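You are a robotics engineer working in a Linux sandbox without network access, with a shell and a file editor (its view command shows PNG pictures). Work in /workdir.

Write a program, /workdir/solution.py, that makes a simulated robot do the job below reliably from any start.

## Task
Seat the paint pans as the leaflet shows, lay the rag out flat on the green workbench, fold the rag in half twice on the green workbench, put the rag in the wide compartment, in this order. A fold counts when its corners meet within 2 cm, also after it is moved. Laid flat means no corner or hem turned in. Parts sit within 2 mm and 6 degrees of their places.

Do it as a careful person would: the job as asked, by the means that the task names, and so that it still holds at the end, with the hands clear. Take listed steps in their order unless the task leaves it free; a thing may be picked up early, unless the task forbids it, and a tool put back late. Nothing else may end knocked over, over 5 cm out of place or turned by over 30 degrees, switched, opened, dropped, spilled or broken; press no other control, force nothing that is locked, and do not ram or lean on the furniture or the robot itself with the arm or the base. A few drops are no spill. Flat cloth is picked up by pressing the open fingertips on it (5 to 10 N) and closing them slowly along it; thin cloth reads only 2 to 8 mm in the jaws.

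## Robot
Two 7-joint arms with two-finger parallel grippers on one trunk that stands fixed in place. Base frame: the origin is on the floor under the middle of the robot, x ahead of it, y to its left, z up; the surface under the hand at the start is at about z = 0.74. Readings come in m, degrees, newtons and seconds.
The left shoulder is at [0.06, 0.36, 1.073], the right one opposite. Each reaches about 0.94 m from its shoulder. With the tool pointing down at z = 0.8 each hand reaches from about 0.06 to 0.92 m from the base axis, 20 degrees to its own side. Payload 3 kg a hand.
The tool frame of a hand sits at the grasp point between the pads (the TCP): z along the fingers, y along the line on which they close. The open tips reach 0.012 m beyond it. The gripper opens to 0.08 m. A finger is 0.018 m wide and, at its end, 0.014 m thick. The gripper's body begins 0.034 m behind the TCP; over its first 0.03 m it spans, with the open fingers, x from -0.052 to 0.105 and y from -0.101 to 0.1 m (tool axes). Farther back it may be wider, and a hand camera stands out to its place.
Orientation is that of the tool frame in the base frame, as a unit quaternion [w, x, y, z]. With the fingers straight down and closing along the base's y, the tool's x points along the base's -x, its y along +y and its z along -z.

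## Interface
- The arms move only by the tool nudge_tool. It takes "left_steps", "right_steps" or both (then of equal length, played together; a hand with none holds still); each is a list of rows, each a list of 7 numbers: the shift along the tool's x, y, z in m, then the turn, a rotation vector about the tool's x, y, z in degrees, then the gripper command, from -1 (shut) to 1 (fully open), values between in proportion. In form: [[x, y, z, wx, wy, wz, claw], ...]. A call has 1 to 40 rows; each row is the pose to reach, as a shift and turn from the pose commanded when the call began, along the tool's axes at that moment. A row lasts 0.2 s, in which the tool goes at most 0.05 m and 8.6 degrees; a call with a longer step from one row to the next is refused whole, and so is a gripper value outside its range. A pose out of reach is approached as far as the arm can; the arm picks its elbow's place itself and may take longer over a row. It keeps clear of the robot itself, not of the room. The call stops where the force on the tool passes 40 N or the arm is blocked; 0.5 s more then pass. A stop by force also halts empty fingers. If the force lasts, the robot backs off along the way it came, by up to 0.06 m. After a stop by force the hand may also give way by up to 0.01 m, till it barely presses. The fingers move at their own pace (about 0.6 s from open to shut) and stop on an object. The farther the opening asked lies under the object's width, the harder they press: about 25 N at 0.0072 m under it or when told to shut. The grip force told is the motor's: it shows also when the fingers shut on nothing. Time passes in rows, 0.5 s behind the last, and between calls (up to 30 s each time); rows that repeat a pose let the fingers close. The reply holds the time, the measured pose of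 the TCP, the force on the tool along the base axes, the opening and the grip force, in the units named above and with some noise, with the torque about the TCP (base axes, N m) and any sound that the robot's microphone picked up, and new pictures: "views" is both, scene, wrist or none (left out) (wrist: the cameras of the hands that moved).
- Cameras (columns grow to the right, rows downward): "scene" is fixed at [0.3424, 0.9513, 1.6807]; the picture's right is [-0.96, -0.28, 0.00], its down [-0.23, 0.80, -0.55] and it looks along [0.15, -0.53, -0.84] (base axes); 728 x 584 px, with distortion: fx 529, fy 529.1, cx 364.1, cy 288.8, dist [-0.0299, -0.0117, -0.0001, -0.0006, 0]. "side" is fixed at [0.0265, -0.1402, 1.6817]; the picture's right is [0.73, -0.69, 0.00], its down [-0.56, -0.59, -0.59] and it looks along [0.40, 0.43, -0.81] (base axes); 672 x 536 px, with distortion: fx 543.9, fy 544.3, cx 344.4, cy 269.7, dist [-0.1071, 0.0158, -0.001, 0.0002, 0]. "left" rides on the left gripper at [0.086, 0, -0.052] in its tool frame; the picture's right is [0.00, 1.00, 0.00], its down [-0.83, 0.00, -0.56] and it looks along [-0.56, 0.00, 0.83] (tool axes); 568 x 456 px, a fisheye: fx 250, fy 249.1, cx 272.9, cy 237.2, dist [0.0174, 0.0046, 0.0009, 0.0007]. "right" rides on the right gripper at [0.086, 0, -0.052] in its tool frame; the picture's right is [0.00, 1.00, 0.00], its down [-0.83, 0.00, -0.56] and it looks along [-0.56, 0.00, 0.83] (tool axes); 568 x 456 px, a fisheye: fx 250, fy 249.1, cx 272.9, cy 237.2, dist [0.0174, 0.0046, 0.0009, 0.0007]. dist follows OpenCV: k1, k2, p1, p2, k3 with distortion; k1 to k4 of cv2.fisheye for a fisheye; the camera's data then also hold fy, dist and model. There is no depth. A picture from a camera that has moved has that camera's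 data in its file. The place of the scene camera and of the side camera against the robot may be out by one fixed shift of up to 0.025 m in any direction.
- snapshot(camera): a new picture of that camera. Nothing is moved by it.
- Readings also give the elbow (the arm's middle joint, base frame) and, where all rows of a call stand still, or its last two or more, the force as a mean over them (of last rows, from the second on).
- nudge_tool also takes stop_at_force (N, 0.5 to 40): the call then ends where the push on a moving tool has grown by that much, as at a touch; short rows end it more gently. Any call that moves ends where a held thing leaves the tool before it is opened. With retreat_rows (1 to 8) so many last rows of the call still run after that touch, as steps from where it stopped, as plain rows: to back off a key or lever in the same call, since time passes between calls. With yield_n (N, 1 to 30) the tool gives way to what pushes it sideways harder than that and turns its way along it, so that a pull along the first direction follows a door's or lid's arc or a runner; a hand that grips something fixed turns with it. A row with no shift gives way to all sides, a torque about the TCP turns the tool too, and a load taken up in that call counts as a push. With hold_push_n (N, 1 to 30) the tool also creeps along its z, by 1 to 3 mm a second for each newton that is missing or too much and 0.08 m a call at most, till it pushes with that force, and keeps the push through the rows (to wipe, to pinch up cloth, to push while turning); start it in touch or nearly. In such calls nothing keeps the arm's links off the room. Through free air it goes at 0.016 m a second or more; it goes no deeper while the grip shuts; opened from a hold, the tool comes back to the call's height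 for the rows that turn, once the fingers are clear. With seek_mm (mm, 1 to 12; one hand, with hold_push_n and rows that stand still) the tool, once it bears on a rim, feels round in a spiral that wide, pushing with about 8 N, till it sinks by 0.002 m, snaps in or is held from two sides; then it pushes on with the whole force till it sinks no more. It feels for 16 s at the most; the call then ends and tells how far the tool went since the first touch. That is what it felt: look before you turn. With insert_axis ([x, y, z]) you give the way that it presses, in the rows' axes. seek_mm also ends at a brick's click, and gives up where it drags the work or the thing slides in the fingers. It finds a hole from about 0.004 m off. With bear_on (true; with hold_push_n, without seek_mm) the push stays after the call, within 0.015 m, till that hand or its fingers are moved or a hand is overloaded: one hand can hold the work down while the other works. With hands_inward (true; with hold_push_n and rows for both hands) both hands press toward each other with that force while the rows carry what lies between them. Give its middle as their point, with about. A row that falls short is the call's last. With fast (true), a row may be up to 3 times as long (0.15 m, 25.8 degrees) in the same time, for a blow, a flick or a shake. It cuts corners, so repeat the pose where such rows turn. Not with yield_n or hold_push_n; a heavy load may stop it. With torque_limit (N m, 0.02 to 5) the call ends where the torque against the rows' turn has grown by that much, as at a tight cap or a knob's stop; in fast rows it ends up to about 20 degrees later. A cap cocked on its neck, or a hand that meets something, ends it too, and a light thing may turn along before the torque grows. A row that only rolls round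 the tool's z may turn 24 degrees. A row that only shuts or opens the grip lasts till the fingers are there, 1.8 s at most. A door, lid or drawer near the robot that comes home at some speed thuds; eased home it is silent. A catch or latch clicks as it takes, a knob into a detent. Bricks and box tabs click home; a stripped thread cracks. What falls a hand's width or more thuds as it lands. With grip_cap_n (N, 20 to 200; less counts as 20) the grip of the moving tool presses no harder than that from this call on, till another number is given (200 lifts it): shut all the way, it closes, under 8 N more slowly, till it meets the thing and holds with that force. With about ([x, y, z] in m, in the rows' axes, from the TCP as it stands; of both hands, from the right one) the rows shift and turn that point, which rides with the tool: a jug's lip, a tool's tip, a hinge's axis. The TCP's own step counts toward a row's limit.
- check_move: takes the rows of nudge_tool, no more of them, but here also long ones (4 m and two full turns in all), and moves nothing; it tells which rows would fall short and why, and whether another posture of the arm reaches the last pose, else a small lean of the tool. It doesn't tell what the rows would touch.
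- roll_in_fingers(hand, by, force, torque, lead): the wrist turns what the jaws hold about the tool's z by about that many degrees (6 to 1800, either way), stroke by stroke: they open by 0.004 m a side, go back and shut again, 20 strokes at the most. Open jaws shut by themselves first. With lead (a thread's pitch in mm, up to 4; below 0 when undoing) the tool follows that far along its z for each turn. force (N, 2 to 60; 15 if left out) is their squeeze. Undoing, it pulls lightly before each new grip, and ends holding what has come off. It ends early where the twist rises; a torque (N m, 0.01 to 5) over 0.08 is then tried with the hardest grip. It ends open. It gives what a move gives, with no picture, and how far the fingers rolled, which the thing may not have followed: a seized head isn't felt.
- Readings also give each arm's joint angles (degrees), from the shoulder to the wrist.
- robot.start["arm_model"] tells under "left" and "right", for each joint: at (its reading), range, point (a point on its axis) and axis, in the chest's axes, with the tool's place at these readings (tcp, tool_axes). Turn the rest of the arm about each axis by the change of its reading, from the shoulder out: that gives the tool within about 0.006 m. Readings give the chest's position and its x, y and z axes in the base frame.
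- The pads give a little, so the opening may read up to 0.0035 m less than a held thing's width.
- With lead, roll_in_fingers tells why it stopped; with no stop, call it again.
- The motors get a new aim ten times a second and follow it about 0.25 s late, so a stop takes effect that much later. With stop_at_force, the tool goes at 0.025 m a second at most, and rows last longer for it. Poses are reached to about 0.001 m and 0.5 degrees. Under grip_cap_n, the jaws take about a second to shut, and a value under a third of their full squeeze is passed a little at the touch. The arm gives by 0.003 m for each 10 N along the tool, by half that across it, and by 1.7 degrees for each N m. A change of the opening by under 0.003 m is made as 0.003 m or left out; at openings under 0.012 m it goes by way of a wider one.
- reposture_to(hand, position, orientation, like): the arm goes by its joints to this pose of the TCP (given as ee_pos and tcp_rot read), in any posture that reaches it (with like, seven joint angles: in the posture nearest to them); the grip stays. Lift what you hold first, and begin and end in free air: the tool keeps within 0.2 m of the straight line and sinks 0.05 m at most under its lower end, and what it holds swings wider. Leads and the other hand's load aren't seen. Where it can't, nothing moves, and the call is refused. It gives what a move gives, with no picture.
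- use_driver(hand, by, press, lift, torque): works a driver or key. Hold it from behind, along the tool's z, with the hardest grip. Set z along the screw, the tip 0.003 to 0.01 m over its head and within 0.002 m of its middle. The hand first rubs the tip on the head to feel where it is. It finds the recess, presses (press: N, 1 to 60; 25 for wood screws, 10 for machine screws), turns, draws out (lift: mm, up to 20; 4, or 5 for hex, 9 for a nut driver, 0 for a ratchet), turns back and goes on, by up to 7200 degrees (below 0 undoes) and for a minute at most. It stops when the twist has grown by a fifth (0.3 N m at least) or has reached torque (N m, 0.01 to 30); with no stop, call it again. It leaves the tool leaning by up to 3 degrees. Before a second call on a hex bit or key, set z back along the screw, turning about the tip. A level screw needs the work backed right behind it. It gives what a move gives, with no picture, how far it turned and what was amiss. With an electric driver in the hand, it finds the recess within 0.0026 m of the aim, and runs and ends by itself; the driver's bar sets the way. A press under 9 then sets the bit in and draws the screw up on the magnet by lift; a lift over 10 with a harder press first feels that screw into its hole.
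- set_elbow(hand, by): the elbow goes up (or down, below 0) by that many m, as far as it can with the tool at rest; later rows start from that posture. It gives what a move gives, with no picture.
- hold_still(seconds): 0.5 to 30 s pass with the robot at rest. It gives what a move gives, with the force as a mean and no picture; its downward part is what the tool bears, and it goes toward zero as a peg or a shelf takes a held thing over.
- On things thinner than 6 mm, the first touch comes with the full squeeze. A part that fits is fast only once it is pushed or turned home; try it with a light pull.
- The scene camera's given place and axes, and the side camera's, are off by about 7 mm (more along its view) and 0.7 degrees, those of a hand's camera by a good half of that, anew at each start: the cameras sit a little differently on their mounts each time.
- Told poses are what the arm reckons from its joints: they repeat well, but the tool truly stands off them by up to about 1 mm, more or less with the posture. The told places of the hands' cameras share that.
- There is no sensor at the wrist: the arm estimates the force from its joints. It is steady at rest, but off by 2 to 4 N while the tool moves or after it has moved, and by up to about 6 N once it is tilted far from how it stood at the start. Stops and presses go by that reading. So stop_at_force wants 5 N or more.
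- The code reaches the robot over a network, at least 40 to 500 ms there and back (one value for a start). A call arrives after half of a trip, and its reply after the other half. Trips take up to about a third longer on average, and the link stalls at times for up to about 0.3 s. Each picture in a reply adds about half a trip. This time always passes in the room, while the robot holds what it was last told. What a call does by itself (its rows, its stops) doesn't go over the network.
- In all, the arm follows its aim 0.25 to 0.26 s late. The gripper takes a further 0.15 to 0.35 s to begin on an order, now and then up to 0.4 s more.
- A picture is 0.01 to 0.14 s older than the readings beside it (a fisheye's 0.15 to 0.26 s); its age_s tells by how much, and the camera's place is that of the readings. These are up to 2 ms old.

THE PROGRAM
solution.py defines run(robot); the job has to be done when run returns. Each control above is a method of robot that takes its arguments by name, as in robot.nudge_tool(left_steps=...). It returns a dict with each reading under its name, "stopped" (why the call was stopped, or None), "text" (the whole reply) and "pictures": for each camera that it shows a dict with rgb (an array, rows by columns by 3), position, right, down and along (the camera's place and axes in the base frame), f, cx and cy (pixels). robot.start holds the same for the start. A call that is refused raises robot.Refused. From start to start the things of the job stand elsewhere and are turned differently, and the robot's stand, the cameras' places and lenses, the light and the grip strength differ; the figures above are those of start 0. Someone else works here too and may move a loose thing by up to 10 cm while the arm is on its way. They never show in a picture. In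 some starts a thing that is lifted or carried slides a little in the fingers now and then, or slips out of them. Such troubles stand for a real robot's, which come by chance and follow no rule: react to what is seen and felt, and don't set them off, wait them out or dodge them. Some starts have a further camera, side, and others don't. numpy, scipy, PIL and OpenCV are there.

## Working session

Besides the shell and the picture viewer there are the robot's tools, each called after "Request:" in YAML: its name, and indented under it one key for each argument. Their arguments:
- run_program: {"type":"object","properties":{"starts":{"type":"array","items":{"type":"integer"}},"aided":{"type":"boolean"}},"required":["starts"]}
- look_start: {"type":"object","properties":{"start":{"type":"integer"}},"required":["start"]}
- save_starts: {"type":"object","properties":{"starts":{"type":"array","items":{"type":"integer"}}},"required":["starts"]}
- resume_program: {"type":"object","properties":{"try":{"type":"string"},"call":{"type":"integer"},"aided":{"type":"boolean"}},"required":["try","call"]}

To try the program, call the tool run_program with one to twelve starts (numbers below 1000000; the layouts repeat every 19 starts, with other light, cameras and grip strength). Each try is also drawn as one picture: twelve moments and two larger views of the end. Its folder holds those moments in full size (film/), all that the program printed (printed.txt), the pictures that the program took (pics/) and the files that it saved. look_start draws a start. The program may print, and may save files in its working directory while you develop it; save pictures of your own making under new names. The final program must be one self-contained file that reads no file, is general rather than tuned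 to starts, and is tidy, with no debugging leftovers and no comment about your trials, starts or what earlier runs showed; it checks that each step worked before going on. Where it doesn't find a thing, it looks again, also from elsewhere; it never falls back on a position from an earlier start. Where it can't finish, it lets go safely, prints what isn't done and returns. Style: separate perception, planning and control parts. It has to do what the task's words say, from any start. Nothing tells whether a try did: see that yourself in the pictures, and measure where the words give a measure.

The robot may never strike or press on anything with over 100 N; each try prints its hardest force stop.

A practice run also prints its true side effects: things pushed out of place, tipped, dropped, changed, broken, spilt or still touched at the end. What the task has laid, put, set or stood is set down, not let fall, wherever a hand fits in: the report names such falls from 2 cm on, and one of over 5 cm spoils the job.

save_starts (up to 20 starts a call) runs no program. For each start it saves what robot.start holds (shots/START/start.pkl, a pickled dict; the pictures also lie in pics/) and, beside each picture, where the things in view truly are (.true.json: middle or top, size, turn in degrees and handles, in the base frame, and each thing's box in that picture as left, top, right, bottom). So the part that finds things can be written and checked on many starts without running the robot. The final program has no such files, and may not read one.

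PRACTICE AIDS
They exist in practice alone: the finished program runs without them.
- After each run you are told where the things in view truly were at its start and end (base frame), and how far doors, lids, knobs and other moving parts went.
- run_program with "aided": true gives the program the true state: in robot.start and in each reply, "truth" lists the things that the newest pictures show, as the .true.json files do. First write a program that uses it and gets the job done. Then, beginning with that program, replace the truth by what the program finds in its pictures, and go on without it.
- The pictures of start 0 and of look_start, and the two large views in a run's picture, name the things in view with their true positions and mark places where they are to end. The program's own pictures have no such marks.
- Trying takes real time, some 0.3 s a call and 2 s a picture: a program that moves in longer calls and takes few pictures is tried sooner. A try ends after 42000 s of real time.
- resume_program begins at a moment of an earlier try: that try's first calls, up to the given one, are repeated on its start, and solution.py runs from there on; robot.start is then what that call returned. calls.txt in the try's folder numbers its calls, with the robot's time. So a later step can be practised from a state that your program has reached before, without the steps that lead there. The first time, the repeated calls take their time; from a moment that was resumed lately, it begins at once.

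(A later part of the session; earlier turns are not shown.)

```bash
cd /workdir && cat src/e_rag.py src/h_plan_rag.py src/i_plan_fold.py
```

```text
# ======================================================================================
# Perception: the bench and the rag
# ======================================================================================

@dataclass(frozen=True)
class Area:
    """A level rectangle, between two corners in a frame."""
    frame: Frame
    low: np.ndarray
    high: np.ndarray

    @property
    def z(self):
        return float(self.frame.origin[2])

    def place(self, x, y):
        return self.frame.to_base([x, y, 0.0])

    def holds(self, points, margin=0.0):
        local = self.frame.to_local(points)[..., :2]
        return ((local > self.low + margin) & (local < self.high - margin)).all(-1)


def warmth(image):
    """Below zero for the green bench, above zero for cream cloth and wood."""
    return (2 * image[..., 0] - image[..., 1] - image[..., 2]) / (image.sum(-1) + 10)


def disc(radius):
    return cv2.getStructuringElement(cv2.MORPH_ELLIPSE, (2 * radius + 1,) * 2)


def largest_patch(mask):
    labels, count = ndimage.label(mask)
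    return labels == 1 + np.bincount(labels.ravel(), minlength=2)[1:].argmax() if count else mask


def find_bench(view, board):
    """The free part of the bench's top beside the paint board, or None."""
    frame = board.moved([0.0, BOARD[0][1], BENCH_LEVEL])
    grid = Grid(frame.to_base([0.0, -0.3, 0.0]), 0.55, frame.origin[2], 0.003)
    points = grid.points()
    local = frame.to_local(points)
    image = view.colours(points)
    seen = view.shows(points) & (local[..., 1] < 0)
    hue = cv2.GaussianBlur(image / (image.sum(-1, keepdims=True) + 10), (0, 0), 1.0)
    beside = hue[seen & (abs(local[..., :2] - [0.0, -0.2]) < 0.17).all(-1)]
    if not len(beside):
        return None
    greenness = beside[:, 1] - beside[:, 0]
    top = np.median(beside[greenness >= np.percentile(greenness, 60)], axis=0)
    green = (seen & (np.linalg.norm(hue - top, axis=-1) < 0.04)).astype(np.uint8)
    green = largest_patch(cv2.morphologyEx(green, cv2.MORPH_OPEN, disc(3)) > 0)
    if green.sum() * grid.step ** 2 < 0.1:
        return None
    return Area(frame, np.percentile(local[green, :2], 0.3, axis=0), np.array([local[green, 0].max(), 0.0]))


@dataclass(frozen=True)
class Corner:
    """A point of the rag's outline, with the directions in which its two sides leave it.

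    Its trust, from 0 to 1, tells how much it looks like a true corner that lies open.
    """
    point: np.ndarray
    sides: np.ndarray
    trust: float

    @property
    def inward(self):
        return unit(self.sides.sum(0))

    @property
    def angle(self):
        return float(np.degrees(np.arccos(np.clip(self.sides[0] @ self.sides[1], -1, 1))))


class Cloth:
    """The rag as one picture from above shows it, laid onto a level just over the bench."""

    STEP = 0.001

    def __init__(self, view, area, thickness=0.002):
        self.area = area
        self.grid = Grid(view.camera.origin, 0.4, area.z + thickness, self.STEP)
        points = self.grid.points()
        image = view.colours(points)
        local = view.camera.to_local(points)
        seen = view.shows(points) & (local[..., 1] < 0.3 * local[..., 2]) & area.holds(points, 0.004)
        warm = cv2.GaussianBlur(warmth(image), (0, 0), 1.0)
        bench = seen & (warm <= np.percentile(warm[seen], 35))
        mask = (seen & (warm > np.median(warm[bench]) + 0.115)).astype(np.uint8)
        mask = largest_patch(cv2.morphologyEx(mask, cv2.MORPH_OPEN, disc(2)) > 0).astype(np.uint8)
        self.mask = self._sharpened(mask, image[..., 0], seen)
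        red = (image[..., 0] - image[..., 1]) / (image.sum(-1) + 10)
        self.stripes = self.mask & (red > 0.085)
        self.size = float(self.mask.sum()) * self.STEP ** 2
        self.cut_off = bool((cv2.dilate(self.mask.astype(np.uint8), disc(3)).astype(bool) & ~seen).any())
        outlines = cv2.findContours(self.mask.astype(np.uint8), cv2.RETR_EXTERNAL, cv2.CHAIN_APPROX_NONE)[0]
        self.outline = self._resampled(max(outlines, key=len)[:, 0, ::-1]) if self.size > 0.002 else None

    @property
    def middle(self):
        return self.grid.place(ndimage.center_of_mass(self.mask))[:2]

    @staticmethod
    def _sharpened(mask, shade, seen):
        """Mends the notches of paint stains, and puts the edge midway between cloth and bench."""
        def local_mean(weights, spread):
            weights = weights.astype(np.float32)
            return cv2.GaussianBlur(shade * weights, (0, 0), spread) / (cv2.GaussianBlur(weights, (0, 0), spread) + 1e-6)

        hull = cv2.morphologyEx(mask, cv2.MORPH_CLOSE, disc(18))
        core, near = cv2.erode(mask, disc(3)) > 0, cv2.dilate(hull, disc(3)) > 0
        cloth, bench = local_mean(core, 12), local_mean(seen & ~near, 12)
        mask = core | (near & seen & (shade > bench + 0.42 * (cloth - bench)))
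        return ndimage.binary_fill_holes(largest_patch(cv2.morphologyEx(mask.astype(np.uint8), cv2.MORPH_OPEN, disc(1)) > 0))

    def _resampled(self, cells):
        """The outline as points a step apart."""
        points = ndimage.gaussian_filter1d(self.grid.place(cells)[:, :2], 1.5, axis=0, mode="wrap")
        way = np.concatenate([[0.0], np.cumsum(np.linalg.norm(np.diff(points, axis=0), axis=1))])
        return np.transpose([np.interp(np.arange(0, way[-1], self.STEP), way, values) for values in points.T])

    def covers(self, points):
        return float(self.grid.read(self.mask, np.asarray(points)).mean())

    def corners(self):
        """The places where the outline juts out."""
        ahead, behind = (np.roll(self.outline, shift, axis=0) - self.outline for shift in (-28, 28))
        sharpness = (ahead * behind).sum(1) / np.linalg.norm(ahead, axis=1) / np.linalg.norm(behind, axis=1)
        juts = self.grid.read(self.mask, self.outline + (ahead + behind) / 4) > 0.5
        sharpness = np.where(juts, sharpness, -1.0)
        peaks = (sharpness == ndimage.maximum_filter1d(sharpness, 41, mode="wrap")) & (sharpness > -0.75)
        return [self._corner(index) for index in np.flatnonzero(peaks)]

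    def _corner(self, index):
        middles, sides, bends = [], [], []
        for way in (1, -1):
            run = self.outline.take(index + way * np.arange(5, 46), axis=0, mode="wrap")
            _, spreads, axes = np.linalg.svd(run - run.mean(0))
            middles.append(run.mean(0))
            sides.append(axes[0] * np.sign(axes[0] @ (run[-1] - run[0])))
            bends.append(spreads[1] / np.sqrt(len(run)))
        point = self.outline[index]
        tip = crossing(*zip(middles, sides))
        blunt = length(tip - point)
        corner = Corner(tip if blunt < 0.006 else point, np.array(sides), 0.0)
        square = np.exp(-(max(0.0, corner.angle - 92, 0.5 * (84 - corner.angle)) / 16) ** 2)
        crisp = np.exp(-(max(bends) / 0.003) ** 2 - (max(0.0, blunt - 0.003) / 0.008) ** 2)
        stripe = max(self._stripe_along(corner.point, a, b) for a, b in (sides, sides[::-1]))
        return replace(corner, trust=float(square * crisp * (0.35 + 0.65 * stripe)))

    def _stripe_along(self, point, side, other):
        """How fully a stripe runs beside this side of a corner, as it does along a hem."""
        across = unit(other - (other @ side) * side)
        spots = (point + np.linspace(0.012, 0.045, 12)[:, None, None] * side
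                 + np.linspace(0.006, 0.05, 45)[:, None] * across)
        red = self.grid.read(self.stripes, spots) > 0.5
        return float((red[:, 8:32].any(1) & ~red[:, :4].any(1)).mean())

    def box(self):
        """The corners of the least rectangle round the rag."""
        return cv2.boxPoints(cv2.minAreaRect((self.outline * 1000).astype(np.float32))).astype(float) / 1000

    def quad(self, reach=(0.024, 0.075)):
        """Where the four sides of the outline would meet, in turn, judged by their stretches near each corner."""
        box, points = self.box(), []
        for k, corner in enumerate(box):
            lines = []
            for neighbour in (box[k - 1], box[(k + 1) % 4]):
                along = unit(neighbour - corner)
                local = (self.outline - corner) @ np.transpose([along, square_to(along)])
                run = local[(local[:, 0] > reach[0]) & (local[:, 0] < reach[1]) & (abs(local[:, 1]) < reach[0])]
                slope, offset = np.polyfit(*run.T, 1) if len(run) > 20 else (0.0, 0.0)
                lines.append((corner + offset * square_to(along), along + slope * square_to(along)))
            points.append(crossing(*lines))
        return np.array(points)

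    def gaps(self, points):
        """How far points lie from the outline."""
        return np.linalg.norm(np.asarray(points)[:, None] - self.outline, axis=-1).min(1)


# ======================================================================================
# Planning: the rag
# ======================================================================================

# Ways of laying hanging cloth down. Each station: advance, height of the TCP over the bench, lean.
# They set out shallowly, so that the lower end is drawn along and does not tuck under.
HEM_LAY = ((-0.235, 0.32, 27), (-0.225, 0.295, 27), (-0.125, 0.26, 18), (-0.025, 0.16, 9), (0.105, 0.05, 0), (0.115, 0.02, 0))
LONG_LAY = ((-0.235, 0.385, 29), (-0.225, 0.36, 29), (-0.105, 0.265, 18), (-0.015, 0.17, 9), (0.105, 0.05, 0), (0.115, 0.02, 0))
SETBACK = 0.022


def overhead(point, height, yaw=0.0):
    """The pose whose camera looks straight down on a point, with the fingers out of the way."""
    pose = Pose(np.zeros(3), yaw, 16 * toward(yaw), MAX_OPENING)
    return pose.shifted(point + UP * height - pose.frame.to_base(CAMERA_PLACE))


def within_reach(hand, shoulder, pose, period=360.0):
    """The pose with its yaw in the wrist's range, or None if the arm can't take it."""
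    offset = (pose.position - shoulder)[:2]
    easiest = heading(offset) + (-45 if hand == "left" else 45)
    yaw = wrapped(pose.yaw, easiest, period)
    return replace(pose, yaw=yaw) if abs(yaw - easiest) < 148 and 0.365 < length(offset) < 0.8 else None


def hands_apart(poses):
    """The gap between the bodies of the two grippers."""
    left, right = poses.values()
    return min(float(Block(a.frame, (-0.052, -0.101, -0.1), (0.105, 0.101, -0.034)).distance(
        b.frame.to_base(hand_points(MAX_OPENING))).min()) for a, b in ((left, right), (right, left)))


@dataclass(frozen=True)
class Hold:
    """Both hands facing each other across a middle. At angle 0 the left one is on the +y side.

    The splay leans them apart; the lean tips both along the direction of the angle.
    """
    middle: np.ndarray
    angle: float
    half: float
    splay: float = 0.0
    lean: float = 0.0

    @staticmethod
    def of(poses):
        left, right = poses["left"], poses["right"]
        line = (left.position - right.position)[:2]
        return Hold((left.position + right.position) / 2, wrapped(heading(line) - 90), length(line) / 2, float(left.lean @ unit(line)))

    def poses(self, opening=None):
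        forward = toward(self.angle)
        across = square_to(forward)
        return {hand: Pose(self.middle + at_height(side * self.half * across, 0.0), self.angle - 90 * side,
                           self.lean * forward + side * self.splay * across, opening)
                for hand, side in (("left", 1), ("right", -1))}

    def at(self, z):
        return replace(self, middle=at_height(self.middle, z))

    def swung_to(self, other):
        """The holds on the way to another one, close enough to keep the hands' distance."""
        count = 1 + int(abs(other.angle - self.angle) / 12)
        return [replace(other, middle=self.middle + (other.middle - self.middle) * share,
                        angle=self.angle + (other.angle - self.angle) * share) for share in np.arange(1, count + 1) / count]

    def laying(self, stations, way, bench):
        """The holds that lay the cloth from here, forward if way is 1 and backward if it is -1."""
        return [replace(self, middle=at_height(self.middle[:2] + way * advance * toward(self.angle), bench + height),
                        lean=way * lean) for advance, height, lean in stations]


def paths_of(holds, opening=None):
    return {hand: [hold.poses(opening)[hand] for hold in holds] for hand in ("left", "right")}


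@dataclass(frozen=True)
class Pinch:
    """Where one hand or both take the rag, and on which side of them its free edge lies."""
    poses: dict
    outward: np.ndarray
    score: float
    is_hem: bool = False


def hem_pose(corner, other, z):
    """The pose that takes a corner closing across the side that leads toward the other one."""
    along = max(corner.sides, key=lambda side: side @ (other.point - corner.point))
    inward = square_to(along) * np.sign(square_to(along) @ corner.inward)
    setback = max(SETBACK, 0.005 + 0.048 / np.tan(np.radians(np.clip(corner.angle, 45, 89))))
    return Pose(at_height(corner.point + setback * along + 0.029 * inward, z), heading(along), opening=0.043), inward


def end_pose(cloth, corner, along, z):
    """The pose nearest to a jutting end that has both fingers on the cloth, closing across a line."""
    across = square_to(along)
    pads = np.array([a * along + b * across for a in (-0.012, 0.0, 0.012) for b in (-0.028, -0.018, 0.018, 0.028)])
    steps = sorted(product(np.arange(0.022, 0.09, 0.003), np.arange(-0.045, 0.046, 0.003)), key=length)
    spots = corner.point + np.array(steps) @ np.array([along, across])
    on_cloth = cloth.grid.read(cloth.mask, spots[:, None] + pads).min(1) > 0.5
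    return Pose(at_height(spots[on_cloth.argmax()], z), heading(along), opening=0.046) if on_cloth.any() else None


def paired(left, right, shoulders):
    """The two poses fitted to the arms, leaning apart if they must, or None."""
    line = unit(left.position - right.position)[:2]
    for splay in (0.0, 12.0):
        poses = {hand: within_reach(hand, shoulders[hand], replace(pose, lean=side * splay * line))
                 for hand, pose, side in (("left", left, 1), ("right", right, -1))}
        if None not in poses.values() and hands_apart(poses) > 0.015:
            return poses
    return None


def hem_pinch(left, right, shoulders, z):
    """The way to take two corners as the ends of one hem, or None."""
    span, angle = length(left.point - right.point), wrapped(heading(left.point - right.point) - 90)
    if not 0.17 < span < RAG_SIDE + 0.03 or abs(angle) > 100:
        return None
    (left_pose, left_in), (right_pose, right_in) = hem_pose(left, right, z), hem_pose(right, left, z)
    poses = paired(left_pose, right_pose, shoulders)
    if poses is None:
        return None
    askew = np.array([wrapped(left_pose.yaw - angle + 90), wrapped(right_pose.yaw - angle - 90)])
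    fit = np.exp(-(askew @ askew) / 55 ** 2 - (max(0.0, RAG_SIDE - 0.012 - span) / 0.11) ** 2 - (angle / 300) ** 2)
    fit *= 1.0 if left_in @ right_in > 0 else 0.3
    return Pinch(poses, -unit(left_in + right_in), float(fit * np.sqrt((left.trust + 0.06) * (right.trust + 0.06))), True)


def stretch_pinch(cloth, left, right, shoulders, z):
    """The way to take any two ends of the rag and stretch it between them, or None."""
    line, span = unit(left.point - right.point), length(left.point - right.point)
    angle = wrapped(heading(line) - 90)
    if span < 0.14 or abs(angle) > 100 or left.inward @ line > -0.2 or right.inward @ line < 0.2:
        return None
    ends = end_pose(cloth, left, unit(left.inward - 2 * line), z), end_pose(cloth, right, unit(right.inward + 2 * line), z)
    poses = None if None in ends else paired(*ends, shoulders)
    if poses is None:
        return None
    aside = (cloth.outline - left.point) @ square_to(line)
    outward = square_to(line) * (1 if aside.max() < -aside.min() else -1)
    is_long_fold = span > RAG_SIDE + 0.03 and min(aside.max(), -aside.min()) < 0.06
    worth = min(span, RAG_SIDE) / RAG_SIDE * ((left.trust + 0.15) * (right.trust + 0.15)) ** 0.25
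    return Pinch(poses, outward, float(0.25 * worth * np.exp(-(angle / 200) ** 2) * (0.3 if is_long_fold else 1.0)))


def lone_pinches(cloth, corner, shoulders, z):
    """Ways for one hand to take an end of the rag."""
    pose = end_pose(cloth, corner, corner.inward, z)
    for hand, shoulder in shoulders.items():
        reached = pose and within_reach(hand, shoulder, pose, period=180)
        if reached:
            yield Pinch({hand: reached}, -corner.inward, 0.01 * (1 + corner.trust))


def plan_opening(cloth, shoulders, obstacles, z, last_outward, missed):
    """The pinch most likely to open the rag further: by a hem if one shows, else by two ends.

    Of like hems the one is preferred that hung free the last time, since that lands clean.
    Places where the fingers have just missed the cloth are shunned.
    """
    def merit(pinch):
        value = pinch.score * (1 - 0.15 * (pinch.outward @ last_outward))
        for hand, pose in pinch.poses.items():
            reach = length((pose.position - shoulders[hand])[:2])
            value *= np.exp(-(max(0.0, reach - 0.75, 0.41 - reach) / 0.06) ** 2)
            value *= 0.5 ** sum(length(pose.position - place) < 0.02 for place in missed)
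        return value

    def has_room(pinch):
        return all(cloth.area.holds(pose.position, 0.03) and clearance(pose, obstacles) > 0.005 for pose in pinch.poses.values())

    corners = cloth.corners()
    pinches = [pinch for corner in corners for pinch in lone_pinches(cloth, corner, shoulders, z)]
    for left, right in permutations(corners, 2):
        pinches += [hem_pinch(left, right, shoulders, z), stretch_pinch(cloth, left, right, shoulders, z)]
    return max(filter(has_room, filter(None, pinches)), key=merit, default=None)


def is_square(cloth):
    """Whether the rag has its whole size and straight sides, so that no hem is turned in."""
    quad = cloth.quad()
    sides = np.roll(quad, 1, axis=0) - quad
    bow = cloth.gaps(np.concatenate([quad + share * sides for share in np.linspace(0.1, 0.9, 40)])).max()
    return (np.linalg.norm(sides, axis=1).min() > RAG_SIDE - 0.016 and cloth.size > 0.97 * RAG_SIDE ** 2
            and np.ptp(np.linalg.norm(quad[:2] - quad[2:], axis=1)) < 0.015 and bow < 0.012)


def turned_corners(cloth):
    """The places of the corners that the outline falls short of."""
    quad = cloth.quad()
    return quad[cloth.gaps(quad) > 0.009]


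def is_flat(cloth):
    return is_square(cloth) and not len(turned_corners(cloth))


# ======================================================================================
# Planning: folding and stowing the rag
# ======================================================================================

@dataclass(frozen=True)
class Fold:
    """A fold made by pinching both ends of its line, letting the halves hang and laying them down.

    The stations of the lay count from the middle of where the folded rag is to lie.
    """
    layers: int
    angle: float
    way: int
    opening: float
    push: float
    splay: float
    stations: tuple

    @property
    def sides(self):
        """The lengths of the folded rag along the fold and across it."""
        return RAG_SIDE / self.layers, RAG_SIDE / 2


FOLDS = (Fold(1, -60.0, 1, 0.05, 7, 0.0, ((-0.15, 0.18, 0), (-0.13, 0.16, 0), (-0.05, 0.125, 0), (0.02, 0.06, 10), (0.07, 0.03, 20))),
         Fold(2, 0.0, 1, 0.07, 8, 12.0, ((-0.15, 0.18, 0), (-0.13, 0.15, 0), (-0.05, 0.115, 0), (0.02, 0.06, 10), (0.07, 0.035, 18))))
RELEASE = ((0.005, 0.0, 0.02), (0.015, 0.002, 0.03), (0.02, 0.005, 0.03), (0.05, 0.03, 0.03))  # advance, rise, opening
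STOW_LAY = ((-0.09, 0.16, 0), (-0.08, 0.125, 0), (-0.055, 0.095, 0), (-0.02, 0.055, 0), (-0.003, 0.028, 0))
LAYER = 0.002
LIFT_OPENING, LIFT_INSIDE = 0.07, 0.047


def side_middles(cloth):
    quad = cloth.quad()
    return (quad + np.roll(quad, 1, axis=0)) / 2


def plan_fold(cloth, fold, z):
    """The hold on the two ends of the line along which the rag is halved."""
    middles = side_middles(cloth)
    holds = [Hold(at_height((a + b) / 2, z), wrapped(heading(a - b) - 90, 0.0, 180), length(a - b) / 2 - SETBACK, fold.splay)
             for a, b in (middles[::2], middles[1::2])]
    return min(holds, key=lambda hold: hold.half if fold.layers > 1 else abs(hold.angle))


def plan_lift(cloth, forward, shoulder, z):
    """The pose that takes the folded rag by the middle of the fold that faces forward, and the way that fold faces."""
    middles = side_middles(cloth)
    k = int(np.argmax(middles @ forward))
    outward = unit(middles[k] - middles[k - 2])
    pose = Pose(at_height(middles[k] - LIFT_INSIDE * outward, z), heading(outward) - 90, opening=LIFT_OPENING)
    return within_reach("left", shoulder, pose, period=180), outward
```

```bash
cd /workdir && cat src/k_arms.py
```

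```text
# ======================================================================================
# Control: the arms
# ======================================================================================

class Arms:
    """Moves the hands through poses and keeps the latest readings."""

    ROW_SHIFT, ROW_TURN, CALL_ROWS, CALL_TURN = 0.045, 8.0, 40, 150.0

    def __init__(self, robot):
        self.robot = robot
        self.reading = robot.start
        self.yaws = {"left": 0.0, "right": 0.0}
        self.openings = {hand: min(self.width(hand), MAX_OPENING) for hand in self.yaws}
        self.mounts = {hand: Mount() for hand in self.yaws}
        chest = Frame(np.array(robot.start["chest position"]), np.array(robot.start["chest axes"]).T)
        self.shoulders = {hand: chest.to_base(robot.start["arm_model"][hand]["point"][0]) for hand in self.yaws}

    def pose(self, hand):
        w, x, y, z = self.reading[hand + "_tcp_rot"]
        frame = Frame(np.array(self.reading[hand + "_ee_pos"], float), Rotation.from_quat([x, y, z, w]).as_matrix())
        return Pose.of(frame, self.yaws[hand])

    def width(self, hand):
        return self.reading[hand + "_gripper_width"]

    def look(self, hand):
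        return View(self.robot.snapshot(camera=hand)["pictures"][hand], self.mounts[hand])

    def is_at(self, hand, pose, distance=0.006, angle=3.0):
        now = self.pose(hand)
        return length(now.position - pose.position) < distance and self._angle(now, pose) < angle

    def go(self, hand, *path, **options):
        return self.follow({hand: path}, **options)

    def follow(self, paths, step=ROW_SHIFT, rest=0, **options):
        """Takes each hand along its poses, all in step, then rests for so many rows.

        Gives False if the robot stopped on the way or fell short of it.
        """
        hands = list(paths)
        stations = list(zip(*paths.values()))
        stations += stations[-1:] * rest
        while stations:
            starts = [self.pose(hand) for hand in hands]
            rows = self._rows(starts, stations, step)
            turns = [max(map(self._angle, starts, row)) for row in rows[:self.CALL_ROWS]]
            count = next((k for k, turn in enumerate(turns) if turn > self.CALL_TURN), len(turns))
            steps = {hand + "_steps": [self._encode(hand, start, row[k]) for row in rows[:count]]
                     for k, (hand, start) in enumerate(zip(hands, starts))}
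            self.reading = self.robot.nudge_tool(**steps, **options)
            for hand, start, end in zip(hands, starts, rows[count - 1]):
                self.yaws[hand] = (start.yaw + end.yaw) / 2
                self.yaws[hand] = self.pose(hand).yaw
            short = any(length(self.pose(hand).position - end.position) > 0.03 for hand, end in zip(hands, rows[count - 1]))
            if self.reading["stopped"] or short:
                return False
            stations = rows[count:]
        return True

    def grip(self, hands, opening, rows=2, **options):
        """Sets the opening while the hands stand still."""
        return self.follow({hand: [self.pose(hand).opened(opening)] * rows for hand in hands}, **options)

    def slide(self, hand, position, **options):
        """Shifts a hand without turning it, which is the most exact way to move it."""
        return self.go(hand, replace(self.pose(hand), position=position), **options)

    def is_wound(self, hand):
        """Whether the shoulder or the forearm has twisted far round."""
        joints = self.reading[hand + "_joint angles"]
        return abs(joints[2]) > 85 or abs(joints[4]) > 110

    def unwind(self, hand, pose):
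        """Goes by the joints to a pose in free air, with the elbow up and the arm untwisted."""
        now = self.pose(hand)
        self.go(hand, now.shifted(at_height(0.3 * (pose.position - now.position), 0.0)).at(pose.position[2]))
        mirror = 1 if hand == "left" else -1
        azimuth = heading(pose.position - self.shoulders[hand])
        x, y, z, w = map(float, Rotation.from_matrix(pose.frame.axes).as_quat())
        like = [-mirror * azimuth, 5.0, 0.0, 140.0, 0.0, 35.0, float(mirror * (pose.yaw - azimuth))]
        try:
            self.reading = self.robot.reposture_to(hand=hand, position=[*map(float, pose.position)],
                                                   orientation=[w, x, y, z], like=like)
        except self.robot.Refused:
            return
        self.yaws[hand] = pose.yaw

    def _rows(self, starts, stations, step):
        rows = []
        for ends in stations:
            count = max(max(length(b.position - a.position) / step, self._sweep(a, b) / self.ROW_TURN)
                        for a, b in zip(starts, ends))
            count = max(1, int(np.ceil(count - 1e-6)))
            rows += [[a.blend(b, k / count) for a, b in zip(starts, ends)] for k in range(1, count + 1)]
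            starts = ends
        return rows

    def _encode(self, hand, start, pose):
        if pose.opening is not None:
            self.openings[hand] = float(np.clip(pose.opening, 0.0, MAX_OPENING))
        change = start.frame.inverse().carrying(pose.frame)
        turn = Rotation.from_matrix(change.axes).as_rotvec(degrees=True)
        return [*map(float, change.origin), *map(float, turn), 2 * self.openings[hand] / MAX_OPENING - 1]

    @staticmethod
    def _sweep(a, b):
        """No less than the angle through which a hand turns on its way between two poses."""
        leaning = np.radians(max(length(a.lean), length(b.lean)))
        bend, twist = length(np.subtract(b.lean, a.lean)), abs(b.yaw - a.yaw)
        return float(np.sqrt(bend ** 2 + twist ** 2 + bend * twist * leaning))

    @staticmethod
    def _angle(a, b):
        return float(np.degrees(Rotation.from_matrix(a.frame.axes.T @ b.frame.axes).magnitude()))
```

```bash
cd /workdir && cat src/n_rag.py
```

```text
# ======================================================================================
# Control: the rag
# ======================================================================================

class RagWork:
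    """Opens the rag out on the bench, folds it twice and lays it in the wide compartment."""

    TOUCH_HEIGHT = 0.019
    SAFE_HEIGHT = 0.15
    LEAST_HOLD = 0.0008

    def __init__(self, arms, board):
        self.arms, self.board = arms, board
        self.obstacles = [Block(board, *pair) for pair in (BOARD, BOX, LEAFLET)]
        self.bench = None
        self.home = None
        self.spot = None

    # Moving and looking.

    def travel(self, goals):
        """Takes empty hands to their poses by way of a height that clears the rag."""
        paths, safe = {}, self.board.origin[2] + BENCH_LEVEL + self.SAFE_HEIGHT
        for hand, goal in goals.items():
            if self.arms.is_wound(hand):
                self.arms.unwind(hand, self.aside(hand))
            now = self.arms.pose(hand)
            paths[hand] = [now.at(max(now.position[2], safe)), goal.at(max(goal.position[2], safe)), goal]
        self.arms.follow(paths, rest=2)
        return all(self.arms.is_at(hand, goal) for hand, goal in goals.items())

    def wide_holds(self, poses):
        """The holds that swing both hands, well apart and facing each other, from square on to over these poses."""
        near = Hold.of(poses)
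        wide = replace(near, half=max(near.half, 0.125), splay=0.0).at(self.bench.z + self.SAFE_HEIGHT)
        square = replace(wide, angle=wide.angle - np.sign(wide.angle) * max(0.0, abs(wide.angle) - 20))
        return [square] + square.swung_to(wide)

    def approach(self, poses):
        """Brings one hand or both to just over their poses. Tells whether they got there."""
        hovers = {hand: pose.shifted(UP * 0.07) for hand, pose in poses.items()}
        if len(poses) == 1:
            self.travel({hand: self.aside(hand) for hand in self.arms.shoulders if hand not in poses})
            return self.travel(hovers)
        holds = self.wide_holds(poses)
        if self.travel(holds[0].poses(poses["left"].opening)):
            self.arms.follow({hand: path + [hovers[hand]] for hand, path in paths_of(holds).items()}, rest=2)
        return all(self.arms.is_at(hand, hover) for hand, hover in hovers.items())

    def part_hands(self):
        """Swings hands that stand one behind the other back to their own sides."""
        poses = {hand: self.arms.pose(hand) for hand in self.arms.shoulders}
        if (poses["left"].position - poses["right"].position)[1] < 0.22:
            self.arms.follow(paths_of(self.wide_holds(poses)[::-1]))

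    def aside(self, hand):
        """A pose in which a hand is out of the other's way and out of its pictures."""
        side = 1 if hand == "left" else -1
        return Pose(self.board.to_base([-0.1, BOARD[0][1] - 0.25 + 0.36 * side, 0.26]), -30.0 * side)

    def view_from(self, pose):
        right = self.aside("right")
        self.travel({"left": pose} if self.arms.is_at("right", right, 0.03, 10) else {"left": pose, "right": right})
        return self.arms.look("left")

    def over(self, point, height=0.4):
        """The pose, within the left arm's reach, that best looks down on a point."""
        pose = overhead(point, height)
        offset = at_height(pose.position - self.arms.shoulders["left"], 0.0)
        return pose.shifted(-max(0.0, length(offset) - 0.69) * unit(offset))

    def locate_bench(self):
        """Finds the free part of the bench, and on it the home for the rag, in easy reach of both arms."""
        for x in (-0.08, 0.05, -0.15):
            view = self.view_from(self.over(self.board.to_base([x, BOARD[0][1] - 0.25, BENCH_LEVEL]), 0.42))
            self.bench = find_bench(view, self.board)
            if self.bench is not None:
                shoulder = self.bench.frame.to_local(self.arms.shoulders["left"])
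                self.home = self.spot = self.bench.place(max(shoulder[0] + 0.525, self.bench.low[0] + 0.24), self.bench.low[1] + 0.21)
                return
        raise Unfinished("the free part of the workbench was not found")

    def look(self, layers=1, height=0.4):
        """Sees the whole rag from straight above."""
        elsewhere = iter(([0.0, 0.04, 0.0], [-0.14, 0.04, 0.0], [0.14, 0.04, 0.0]) * 2)
        for _ in range(6):
            pose = self.over(self.spot, height)
            cloth = Cloth(self.view_from(pose), self.bench, layers * LAYER)
            if cloth.outline is None:
                self.spot, height = self.home + next(elsewhere), 0.44
                continue
            self.spot = at_height(cloth.middle, self.bench.z)
            if length(self.over(self.spot, height).position - pose.position) < (0.02 if cloth.cut_off else 0.06):
                return cloth
        raise Unfinished("the rag was not found on the workbench")

    # Handling.

    def holding(self):
        return [hand for hand, opening in self.arms.openings.items() if opening == 0 and self.arms.width(hand) > self.LEAST_HOLD]

    def pinch(self, poses, push=7, slowly=False):
        """Presses the open fingers on the cloth and shuts them. Tells whether all hands hold it."""
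        arms = self.arms
        if not self.approach(poses):
            return False
        arms.follow({hand: [pose] for hand, pose in poses.items()}, step=0.025)
        arms.grip(poses, None, rows=7, hold_push_n=push)
        if slowly:
            widths = np.arange(0.014, max(pose.opening for pose in poses.values()), 0.0048)[::-1]
            arms.follow({hand: [arms.pose(hand).opened(width) for width in widths] for hand in poses}, hold_push_n=push, grip_cap_n=60)
        arms.grip(poses, 0.0, hold_push_n=push, grip_cap_n=60)
        return set(self.holding()) == set(poses)

    def carry(self, paths, **options):
        """Follows the paths with the rag. Tells whether all hands still hold it."""
        self.arms.follow(paths, **options)
        return set(paths) <= set(self.holding())

    def rise(self, hands, height):
        return self.carry({hand: [self.arms.pose(hand).shifted(UP * height)] for hand in hands}, step=0.025)

    def spread(self, hands, forward, opening=0.05, onward=0.02):
        """Lets go on the bench so that the fingers smooth their pleat out toward the free edge."""
        arms = self.arms
        arms.grip(hands, None, rows=6, hold_push_n=5)
        strokes = [(width / 2, width) for width in np.linspace(0.012, opening, round(opening / 0.006))] + [(opening / 2 + onward, opening)]
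        arms.follow({hand: [arms.pose(hand).shifted(at_height(forward * advance, 0.0)).opened(width)
                            for advance, width in strokes] for hand in hands}, step=0.008, rest=2, hold_push_n=5)
        self.rise(hands, 0.08)

    def let_go(self):
        """Lowers what the hands still hold onto the bench, opens them and takes them clear."""
        arms, hands = self.arms, list(self.arms.shoulders)
        lowered = {hand: [arms.pose(hand).at(min(arms.pose(hand).position[2], self.bench.z + 0.05))] for hand in self.holding()}
        if lowered:
            arms.follow(lowered, step=0.02)
        arms.grip(hands, 0.05)
        self.rise(hands, 0.06)
        self.part_hands()

    # Opening the rag out.

    def lay_flat(self):
        outward, missed = np.zeros(2), []
        for _ in range(LAYS):
            cloth = self.look()
            if is_flat(cloth):
                return cloth
            pinch = plan_opening(cloth, self.arms.shoulders, self.obstacles, self.bench.z + self.TOUCH_HEIGHT, outward, missed)
            if pinch is None:
                raise Unfinished("the rag lies out of reach")
            if self.pinch(pinch.poses):
                outward = self.lay_by_both(pinch) if len(pinch.poses) == 2 else self.lay_by_one()
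                missed = []
            else:
                missed += [pose.position for hand, pose in pinch.poses.items() if hand not in self.holding()]
                self.let_go()
        raise Unfinished("the rag does not lie flat")

    def lay_by_one(self):
        """Draws the rag out along the bench with the one hand that holds it. Gives the way it was drawn."""
        arms, holding, forward = self.arms, self.holding(), toward(self.board.yaw)
        for hand in holding:
            other = "right" if hand == "left" else "left"
            self.rise([hand, other], max(0.0, self.bench.z + self.SAFE_HEIGHT - arms.pose(hand).position[2]))
            self.part_hands()
            self.travel({other: self.aside(other).opened(0.05)})
            yaw = wrapped(self.board.yaw + 90, arms.pose(hand).yaw, 180)
            path = [Pose(self.home + at_height(advance * forward, height), yaw, lean * forward) for advance, height, lean in LONG_LAY]
            raised = arms.pose(hand).blend(path[0], 0.3).at(path[0].position[2])
            if self.carry({hand: [raised, path[0]]}, step=0.03, rest=5) and self.carry({hand: path[1:]}, step=0.018):
                self.spread([hand], forward)
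                self.spot = self.home
                return forward
        self.let_go()
        return np.zeros(2)

    def lay_by_both(self, pinch):
        """Hangs the rag from both hands and draws it out, free edge first. Gives the way it was drawn."""
        stations = HEM_LAY if pinch.is_hem else LONG_LAY
        taken = Hold.of({hand: self.arms.pose(hand) for hand in pinch.poses})
        way = 1 if pinch.outward @ toward(taken.angle) > 0 else -1
        hanging = replace(taken, middle=self.home + UP * stations[0][1], angle=self.board.yaw)
        lifted = taken.at(self.bench.z + 0.27)
        if not (self.rise(pinch.poses, 0.05) and self.carry(paths_of([lifted] + lifted.swung_to(hanging)), step=0.03)):
            return self.lay_by_one()
        half = self.tauten(hanging, RAG_SIDE / 2 - SETBACK if pinch.is_hem else 0.16)
        holds = replace(hanging, half=half, splay=0.0 if half > 0.07 else taken.splay).laying(stations, way, self.bench.z)
        if len(self.holding()) < 2 or not self.carry(paths_of(holds[:1]), step=0.025, rest=5):
            return self.lay_by_one()
        if not self.carry(paths_of(holds[1:]), step=0.015):
            self.arms.follow(paths_of(holds[-1:]), step=0.015)
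        self.spread(pinch.poses, way * toward(hanging.angle))
        self.spot = self.home
        return way * toward(hanging.angle)

    def tauten(self, hold, most):
        """Draws the hands apart till the cloth between them is straight. Gives half of their distance."""
        if hold.half > most - 0.008:
            return hold.half
        if self.arms.follow(paths_of([replace(hold, half=most - 0.003)]), step=0.005, stop_at_force=6):
            return most - 0.003
        return length(self.arms.pose("left").position - self.arms.pose("right").position) / 2 - 0.003

    # Folding.

    def fold(self, cloth, fold):
        """Halves the rag. Gives the way in which the new fold faces, or None if the hands lost it."""
        taken = plan_fold(cloth, fold, self.bench.z + self.TOUCH_HEIGHT + (fold.layers - 1) * LAYER)
        if not self.pinch(taken.poses(fold.opening), fold.push):
            return None
        target = self.home + self.board.axes @ [-0.06, 0.02, 0.0]
        over = replace(taken, middle=target, angle=self.board.yaw + fold.angle)
        forward = fold.way * toward(over.angle)
        holds = over.laying(fold.stations, fold.way, self.bench.z)
        lifted = taken.at(holds[0].middle[2])
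        if not (self.carry(paths_of([lifted]), step=0.015) and self.carry(paths_of(lifted.swung_to(holds[0])), step=0.02, rest=5)
                and self.carry(paths_of(holds[1:]), step=0.015)):
            return None
        self.release(holds[-1].poses(), forward)
        self.part_hands()
        self.spot = target
        return forward

    def release(self, poses, forward):
        """Opens the fingers a little while drawing them off the fold, which then drops flat."""
        self.arms.follow({hand: [pose.shifted(at_height(advance * forward, rise)).opened(opening) for advance, rise, opening in RELEASE]
                          for hand, pose in poses.items()}, step=0.01)
        self.rise(poses, 0.07)

    def stow(self, cloth, forward, tray):
        pose, outward = plan_lift(cloth, forward, self.arms.shoulders["left"], self.bench.z + self.TOUCH_HEIGHT + 3 * LAYER)
        if not self.pinch({"left": pose}, 9):
            return False
        floor = tray.moved(COMPARTMENT_MIDDLE)
        way = wrapped(floor.yaw, heading(outward), 90)
        path = [Pose(floor.origin + at_height(advance * toward(way), height), pose.yaw + way - heading(outward), lean * toward(way))
                for advance, height, lean in STOW_LAY]
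        if not (self.carry({"left": [pose.at(path[0].position[2]).opened(None)]}, step=0.015) and self.carry({"left": path[:1]}, step=0.025, rest=5)
                and self.carry({"left": path[1:]}, step=0.012)):
            return False
        self.spread(["left"], toward(way), LIFT_OPENING + 0.004, 0.0)
        return True
```

```bash
cd /workdir && cat dev/x_common.py dev/x_q.py dev/q5.py dev/hooks_rag.py dev/dbg.py
```

```text
FOLD=1
def _resume(robot,tray=(.547,.4305,.7605)):
    robot=_Spy(robot); arms=Arms(robot)
    for h,m in (('left',-70),('right',70)): arms.yaws[h]=m; arms.yaws[h]=arms.pose(h).yaw
    board=Frame.level(tray,0); r=RagWork(arms,board)
    r.bench=Area(board.moved([0,BOARD[0][1],BENCH_LEVEL]),np.array([-.262,-.493]),np.array([.548,0])); r.spot=r.home=r.bench.place(max(.585-tray[0],-.022),-.283)
    return arms,r
def _state(tag):
    c,o,top=_rt(); log(tag,'top %.0f'%((top-.74)*1e3),_meet(),'corners',np.round((c-[0,0,.74])*1e3).astype(int).tolist())
def _peek(r,target,yaw=0.,pitch=0.,dist=.2):
    r.travel({'left':viewpoint(np.asarray(target),yaw,pitch,dist)}); return r.arms.look('left')
_O=[0,3,2,1]
def _q(r,tag,cam='left',look=True):
    if look: r.arms.look(cam)
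    c=_rt()[0]; worst=max(length(a-b) for a in c for b in c)*1e3
    log(tag,'worst %.0f'%worst,'x',np.round(c[:,0]*1e3).astype(int),'y',np.round(c[:,1]*1e3).astype(int),'z',np.round((c[:,2]-.74)*1e3).astype(int),'top %.0f'%((_rt()[2]-.74)*1e3),'w %.1f %.1f'%(r.arms.width('left')*1e3,r.arms.width('right')*1e3))
def _fold1(r,c,target,angle=0.,way=1):
    fold=FOLDS[0]; taken=plan_fold(c,fold,.759); r.pinch(taken.poses(fold.opening),fold.push)
    over=replace(taken,middle=np.array([*target,.74]),angle=angle); f=way*toward(angle); holds=over.laying(fold.stations,way,.74); lifted=taken.at(holds[0].middle[2])
    r.carry(paths_of([lifted]),step=.015); r.carry(paths_of(lifted.swung_to(holds[0])),step=.02,rest=5); r.carry(paths_of(holds[1:]),step=.015)
    r.release(holds[-1].poses(),f); r.part_hands(); r.spot=over.middle
def _tip(place,inward,lean,W,yaw):
    "pose whose outer finger's tip (pad side) is at place; lean>0: top of hand leans outward"
    p=Pose(np.zeros(3),yaw,-lean*inward,W); ax=p.frame.axes; c=ax[:,1]*np.sign(ax[:2,1]@inward)
    return p.shifted(place-TIP_REACH*ax[:,2]+c*(W or .002)/2)
def _edge_grasp(r,hand,E,inward,yaw,th=35):
    arms=r.arms; P=lambda s,z,W=.08:_tip(E+at_height(s*inward,z),inward,th,W,yaw)
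    r.travel({hand:P(-.045,.05)})
    arms.go(hand,P(-.045,-.036),P(-.012,-.036),step=.012,rest=1); arms.look(hand)
    arms.go(hand,P(-.010,-.010),P(-.006,.002),step=.007,rest=1); arms.look(hand)
    arms.go(hand,*[P(-.006,.002,w) for w in np.linspace(.072,.014,8)],P(-.006,.002,0.),P(-.006,.002,0.),rest=2,grip_cap_n=60); _q(r,'grasp',hand)
def _fold2(r,inside=.05,e=-.195):
    arms=r.arms; r.arms.look('left'); T=_rt()[0]; x=T[:,0].mean()+inside; inward=toward(90)
    r.travel({'left':r.aside('left').shifted([0,.15,0])})
    _edge_grasp(r,'right',np.array([x,e,.74]),inward,0.)
    T=_rt()[0]; yl=np.sort(T[:,1])[2:].mean(); st=e-.006; end=2*yl-st-.315
    P=lambda u,z,th:_tip(np.array([x,st+(end-st)*u,.74+z]),inward,th,None,0.)
    r.carry({'right':[P(.04,.03,30),P(.25,.075,15),P(.5,.09,0)]},step=.012,rest=1); _q(r,'mid','right')
    r.carry({'right':[P(.75,.065,-15),P(.92,.03,-25),P(1,.016,-25)]},step=.012,rest=2); _q(r,'end','right')
    r.release({'right':arms.pose('right')},inward)
    r.spot=np.array([x,yl-.08,.74]); c=r.look(4,.3); _q(r,'== fold2',look=False); return c
def _rel(r,tag,f,look=True):
    if look: r.arms.look('left')
    c=_rt()[0][[0,3,2,1]]; d=(c-c.mean(0))*1e3; worst=max(length(a-b) for a in d for b in d)
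    log(tag,'worst %.0f'%worst,'fwd',np.round(d[:,:2]@f).astype(int),'side',np.round(d[:,:2]@square_to(f)).astype(int),'z',np.round((c[:,2]-.74)*1e3).astype(int),'at',np.round(c.mean(0)[:2]*1e3).astype(int),'top %.0f'%((_rt()[2]-.74)*1e3),'w %.1f'%(r.arms.width('left')*1e3))
def _scoop(r,c,face,inside=.06,W=.075,lean=3,side=0.,push=7):
    arms=r.arms; mids=side_middles(c); k=int(np.argmax(mids@face)); out=unit(mids[k]-mids[k-2]); _rel(r,'before',out,False)
    pose=within_reach('left',arms.shoulders['left'],Pose(at_height(mids[k]-(inside-W/2)*out+side*square_to(out),.762),heading(out)-90,lean*out,W),180)
    r.approach({'left':pose}); arms.go('left',pose,step=.025); arms.grip(['left'],None,rows=7,hold_push_n=push); p=arms.pose('left')
    arms.go('left',*[p.shifted(at_height(-out*(W-w)/2,0)).opened(w) for w in np.linspace(W-.003,.014,14)],hold_push_n=push,grip_cap_n=60,rest=1); arms.look('left')
    arms.go('left',*[arms.pose('left').shifted(at_height(-out*.003,0)).opened(0.)]*2,hold_push_n=push,grip_cap_n=60); _rel(r,'scooped',out)
    return arms.pose('left'),out
def _unscoop(r,f,W=.075,push=6):
    arms=r.arms; arms.grip(['left'],None,rows=7,hold_push_n=push); p=arms.pose('left'); _rel(r,'pressed',f)
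    arms.go('left',*[p.shifted(at_height(f*(w-.008)/2,0)).opened(w) for w in np.linspace(.013,W,14)],rest=2,hold_push_n=push); _rel(r,'spread',f)
    r.rise(['left'],.07)
def _stow(r,p,out,inside,way,S,floor=np.array([.577,.641,.755])):
    f=toward(way); turn=wrapped(way-heading(out)); end=floor[:2]+f*(.079-inside+.004)
    P=[Pose(at_height(end+a*f,floor[2]+z),p.yaw+turn,l*f) for a,z,l in S]
    r.carry({'left':[p.at(.79),p.shifted(at_height(-out*.05,0)).at(.87),p.shifted(at_height(-out*.07,0)).at(.92)]},step=.015,rest=3); _rel(r,'lifted',out)
    r.carry({'left':P[:1]},step=.025,rest=5); _rel(r,'hang',f)
    r.carry({'left':P[1:-2]},step=.012); _rel(r,'half',f)
    r.carry({'left':P[-2:]},step=.012); return f
def _final(r,f,floor=np.array([.577,.641,.755])):
    r.arms.go('left',overhead(floor,.27),rest=2); _rel(r,'== stowed',f)
def _pleat(r,B,toA,W=.078,lean=0,push=8):
    arms=r.arms
    pose=within_reach('left',arms.shoulders['left'],Pose(at_height(B+W/2*toA,.762),heading(toA)-90,lean*toA,W),180)
    r.approach({'left':pose}); arms.go('left',pose,step=.025); arms.grip(['left'],None,rows=7,hold_push_n=push); p=arms.pose('left')
    arms.go('left',*[p.shifted(at_height(-toA*(W-w)/2,0)).opened(w) for w in np.linspace(W-.003,.014,14)],hold_push_n=push,grip_cap_n=60,rest=1)
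    arms.go('left',*[arms.pose('left').shifted(at_height(-toA*.003,0)).opened(0.)]*2,hold_push_n=push,grip_cap_n=60); _rel(r,'pleated',-toA)
    return arms.pose('left')
def _hop(r,p,f,S=((-.13,.16),(-.125,.135),(-.07,.095),(-.02,.055),(0,.035),(0,.024))):
    o=lambda a,z: p.shifted(at_height(f*a,0)).at(.74+z)
    r.carry({'left':[o(0,.05),o(-.05,.13),o(-.07,.19)]},step=.015); r.carry({'left':[o(S[0][0],.19)]},step=.02,rest=4); _rel(r,'hang',f)
    r.carry({'left':[o(*s) for s in S]},step=.012)
def _open(r,f,W=.078,push=6):
    arms=r.arms; arms.grip(['left'],None,rows=7,hold_push_n=push); p=arms.pose('left'); _rel(r,'pressed',f)
    arms.go('left',*[p.shifted(at_height(f*(w-.008)/2,0)).opened(w) for w in np.linspace(.013,W,14)],rest=2,hold_push_n=push)
    r.rise(['left'],.07)
def _pad(r):
    r.arms.look('left'); r.spot=at_height(TRUTH['rag']['centre'],.74); c=r.look(4,.3); q=c.quad(); k=np.linalg.norm(q-_rt()[0].mean(0)[:2],axis=1).argmin()
    a,b=unit(q[k-1]-q[k]),unit(q[(k+1)%4]-q[k]); a,b=(a,b) if abs(a[0])>abs(b[0]) else (b,a)
    return c,q[k],a,b
def _drag(r,hand,at,yaw,to,turn,W=.07,push=7):
    arms=r.arms; sh=arms.shoulders[hand]
    mid=within_reach(hand,sh,Pose(at_height((at+to)/2,.762),yaw+turn/2,opening=W),180); pose=replace(mid,position=at_height(at,.762),yaw=mid.yaw-turn/2)
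    r.approach({hand:pose}); arms.go(hand,pose,step=.025); arms.grip([hand],None,rows=7,hold_push_n=push); p=arms.pose(hand)
    n=int(max(length(to-at)/.008,abs(turn)/5))+1; q=replace(p,position=at_height(to,p.position[2]),yaw=p.yaw+turn)
    arms.go(hand,*[p.blend(q,k/n) for k in range(1,n+1)],hold_push_n=push,rest=1); r.rise([hand],.06)
def _tip2(place,inward,lean,W,yaw,extra):
    p=Pose(np.zeros(3),yaw,-lean*inward+extra,W); ax=p.frame.axes; c=ax[:,1]*np.sign(ax[:2,1]@inward)
    return p.shifted(place-TIP_REACH*ax[:,2]+c*(W or .002)/2)
def _edge_grasp2(r,hand,E,inward,yaw,extra,th=35):
    arms=r.arms; P=lambda s,z,W=.08:_tip2(E+at_height(s*inward,z),inward,th,W,yaw,extra)
    r.travel({hand:P(-.05,.05)})
    arms.go(hand,P(-.05,-.036),P(-.014,-.036),step=.012,rest=1); arms.look(hand)
    arms.go(hand,P(-.010,-.010),P(-.006,.002),step=.007,rest=1)
    arms.go(hand,*[P(-.006,.002,w) for w in np.linspace(.072,.014,8)],P(-.006,.002,0.),P(-.006,.002,0.),rest=2,grip_cap_n=60); _q(r,'grasp',hand)
def _corner_stow(r,way=135,floor=np.array([.577,.641,.755]),yaw=-135,a=.034):
    arms=r.arms; p=arms.pose('left'); inward=toward(90); f=toward(way); end=floor[:2]+f*(.111-a)
    up=Pose(p.position+[0,.1,.27],p.yaw); r.carry({'left':[p.shifted([0,0,.03]),p.blend(up,.5).shifted([0,-.02,.02]),up]},step=.018,rest=3); _rel(r,'lifted',inward)
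    P=[Pose(at_height(end+s*f,floor[2]+z),yaw,l*f) for s,z,l in ((-.21,.25,15),(-.20,.205,15),(-.11,.165,20),(-.04,.085,25),(-.004,.032,25))]
    r.carry({'left':[up.blend(P[0],.5).at(1.03),P[0]]},step=.03,rest=6); _rel(r,'hang',f)
    r.carry({'left':P[1:3]},step=.012,rest=1); _rel(r,'half',f)
    r.carry({'left':P[3:]},step=.012,rest=1); _rel(r,'down',f)
    r.release({'left':arms.pose('left')},f); _final(r,f)
def run(robot):
    arms,r=_resume(robot); e=-.195; arms.look('left'); T=_rt()[0].mean(0)
    r.travel({'right':Pose(np.array([.36,-.70,1.03]),-10.)})
    _edge_grasp2(r,'left',np.array([T[0],e,.74]),toward(90),-180.,np.array([-10.,0]))
    _corner_stow(r)
def _sp(p): return f"{np.round(p.position*1e3).astype(int)} y{p.yaw:.0f}"
_LOOKS=[]
def _rt():
    t=TRUTH.get('rag'); return (None,None,None) if not t else (np.array(t['own_corners']),t['lies_open'],t['top_z'])
def _meet():
    c=_rt()[0]
    return '' if c is None else 'd01 %.0f d32 %.0f d03 %.0f d12 %.0f d02 %.0f d13 %.0f'%tuple(1000*np.linalg.norm(c[i]-c[j]) for i,j in[(0,1),(3,2),(0,3),(1,2),(0,2),(1,3)])
_ci=Cloth.__init__
def _cinit(s,view,*a,**k): _ci(s,view,*a,**k); s.view=view
Cloth.__init__=_cinit
def _save(s,c,tag):
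    v=c.view; _LOOKS.append(dict(rgb=v.rgb.astype(np.uint8),told=(v.told.origin,v.told.axes),focal=v.focal,middle=v.middle,lens=v.lens,err=v.mount.error,
      bench=(s.bench.frame.origin,s.bench.frame.axes,s.bench.low,s.bench.high),truth=_rt(),call=CALLS[0],tag=tag,pinch=[]))
    _pickle.dump(_LOOKS,open('looks.pkl','wb'))
def _lk(s,c,*a):
    _save(s,c,'look'); q=c.quad(); t=_rt()
    log('look',len(_LOOKS)-1,'size %.2f'%(c.size/.315**2),'sides',np.round(np.linalg.norm(q-np.roll(q,1,0),axis=1)*1e3).astype(int),'cut' if c.cut_off else '','open',t[1],t[2],_meet() if t[1] and (t[1]>.85 or c.size/.315**2<.56) and 'FOLD' in globals() else '','t',s.arms.reading['clock'])
traced(RagWork,'look',_lk)
def _pb(s,poses,*a):
    c=_rt()[0]; s._d=''
    if _LOOKS: _LOOKS[-1]['pinch']=[p.position for p in poses.values()]; _pickle.dump(_LOOKS,open('looks.pkl','wb'))
    if c is not None:
        for p in poses.values():
            d=np.linalg.norm(c[:,:2]-p.position[:2],axis=1); s._d+=' c%d@%.0f'%(d.argmin(),d.min()*1e3)
traced(RagWork,'pinch',lambda s,r,poses,*a: log('  pinch',r,*[f"{h[0]} {_sp(p)} w{s.arms.width(h)*1e3:.1f} z{s.arms.pose(h).position[2]*1e3:.0f}" for h,p in poses.items()],s._d),_pb)
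traced(RagWork,'tauten',lambda s,r,h,m: log('  taut %.0f->%.0f'%(h.half*2e3,r*2e3),'w',s.arms.width('left'),s.arms.width('right')))
traced(RagWork,'lay_by_one',None,lambda s: log('  LAY BY ONE',s.holding()))
traced(RagWork,'approach',lambda s,r,g: r or log('APPROACH FAILED',[(h,_sp(p),_sp(s.arms.pose(h))) for h,p in g.items()]))
traced(RagWork,'travel',lambda s,r,g,*a: r or log('TRAVEL FAILED',[(h,_sp(p),_sp(s.arms.pose(h))) for h,p in g.items()]))
traced(RagWork,'locate_bench',lambda s,r: log('bench',s.bench.place(*s.bench.low),s.bench.place(*s.bench.high)))
traced(Arms,'unwind',lambda s,r,h,p: log('UNWIND',h,s.reading[h+'_joint angles']))
def _setup(robot):
    robot=_Spy(robot); arms=Arms(robot); w=PanWork(arms,'left')
    arms.go('right',Pose(np.array([.45,-.2,1.02]),0.)); w.locate_tray()
    r=RagWork(arms,w.board); r.locate_bench(); return arms,w,r

_po=plan_opening
def plan_opening(*a):
    p=_po(*a)
    if p: log('  plan','hem' if p.is_hem else 'stretch' if len(p.poses)==2 else 'lone','%.2f'%p.score,'out',np.round(p.outward,1))
    return p


# ---------------- dev only ----------------
import time as _time, pickle as _pickle
np.set_printoptions(suppress=True,precision=2,linewidth=170)
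_T0=_time.time(); NAMES='purple pink red orange yellow black brown green teal blue'.split()
TRUTH={}; CALLS=[0]
class _Spy:
    def __init__(s,r): s._r=r; s.start=r.start; s.Refused=r.Refused; s._t(r.start)
    def _t(s,rep):
        for t in rep.get('truth') or []: TRUTH[t['name']]=t
    def __getattr__(s,n):
        def f(**kw):
            rep=getattr(s._r,n)(**kw); CALLS[0]+=1; s._t(rep)
            if rep.get('stopped'): log('   stopped:',rep['stopped'][8:90])
            for ln in rep['text'].split('\n'):
                if 'short' in ln and not rep.get('stopped'): log('   SHORT',ln[:260])
                if 'sound' in ln or 'heard' in ln: log('   SOUND',ln[:100])
            s.rep=rep
            return rep
        return f
def log(*a):
    with open('log.txt','a') as f: print('[%d]'%CALLS[0],*a,file=f)
def traced(cls,name,after=None,before=None):
    f=getattr(cls,name)
    def g(self,*a,**k):
        if before: before(self,*a)
        r=f(self,*a,**k)
        if after: after(self,r,*a)
        return r
    setattr(cls,name,g)
```

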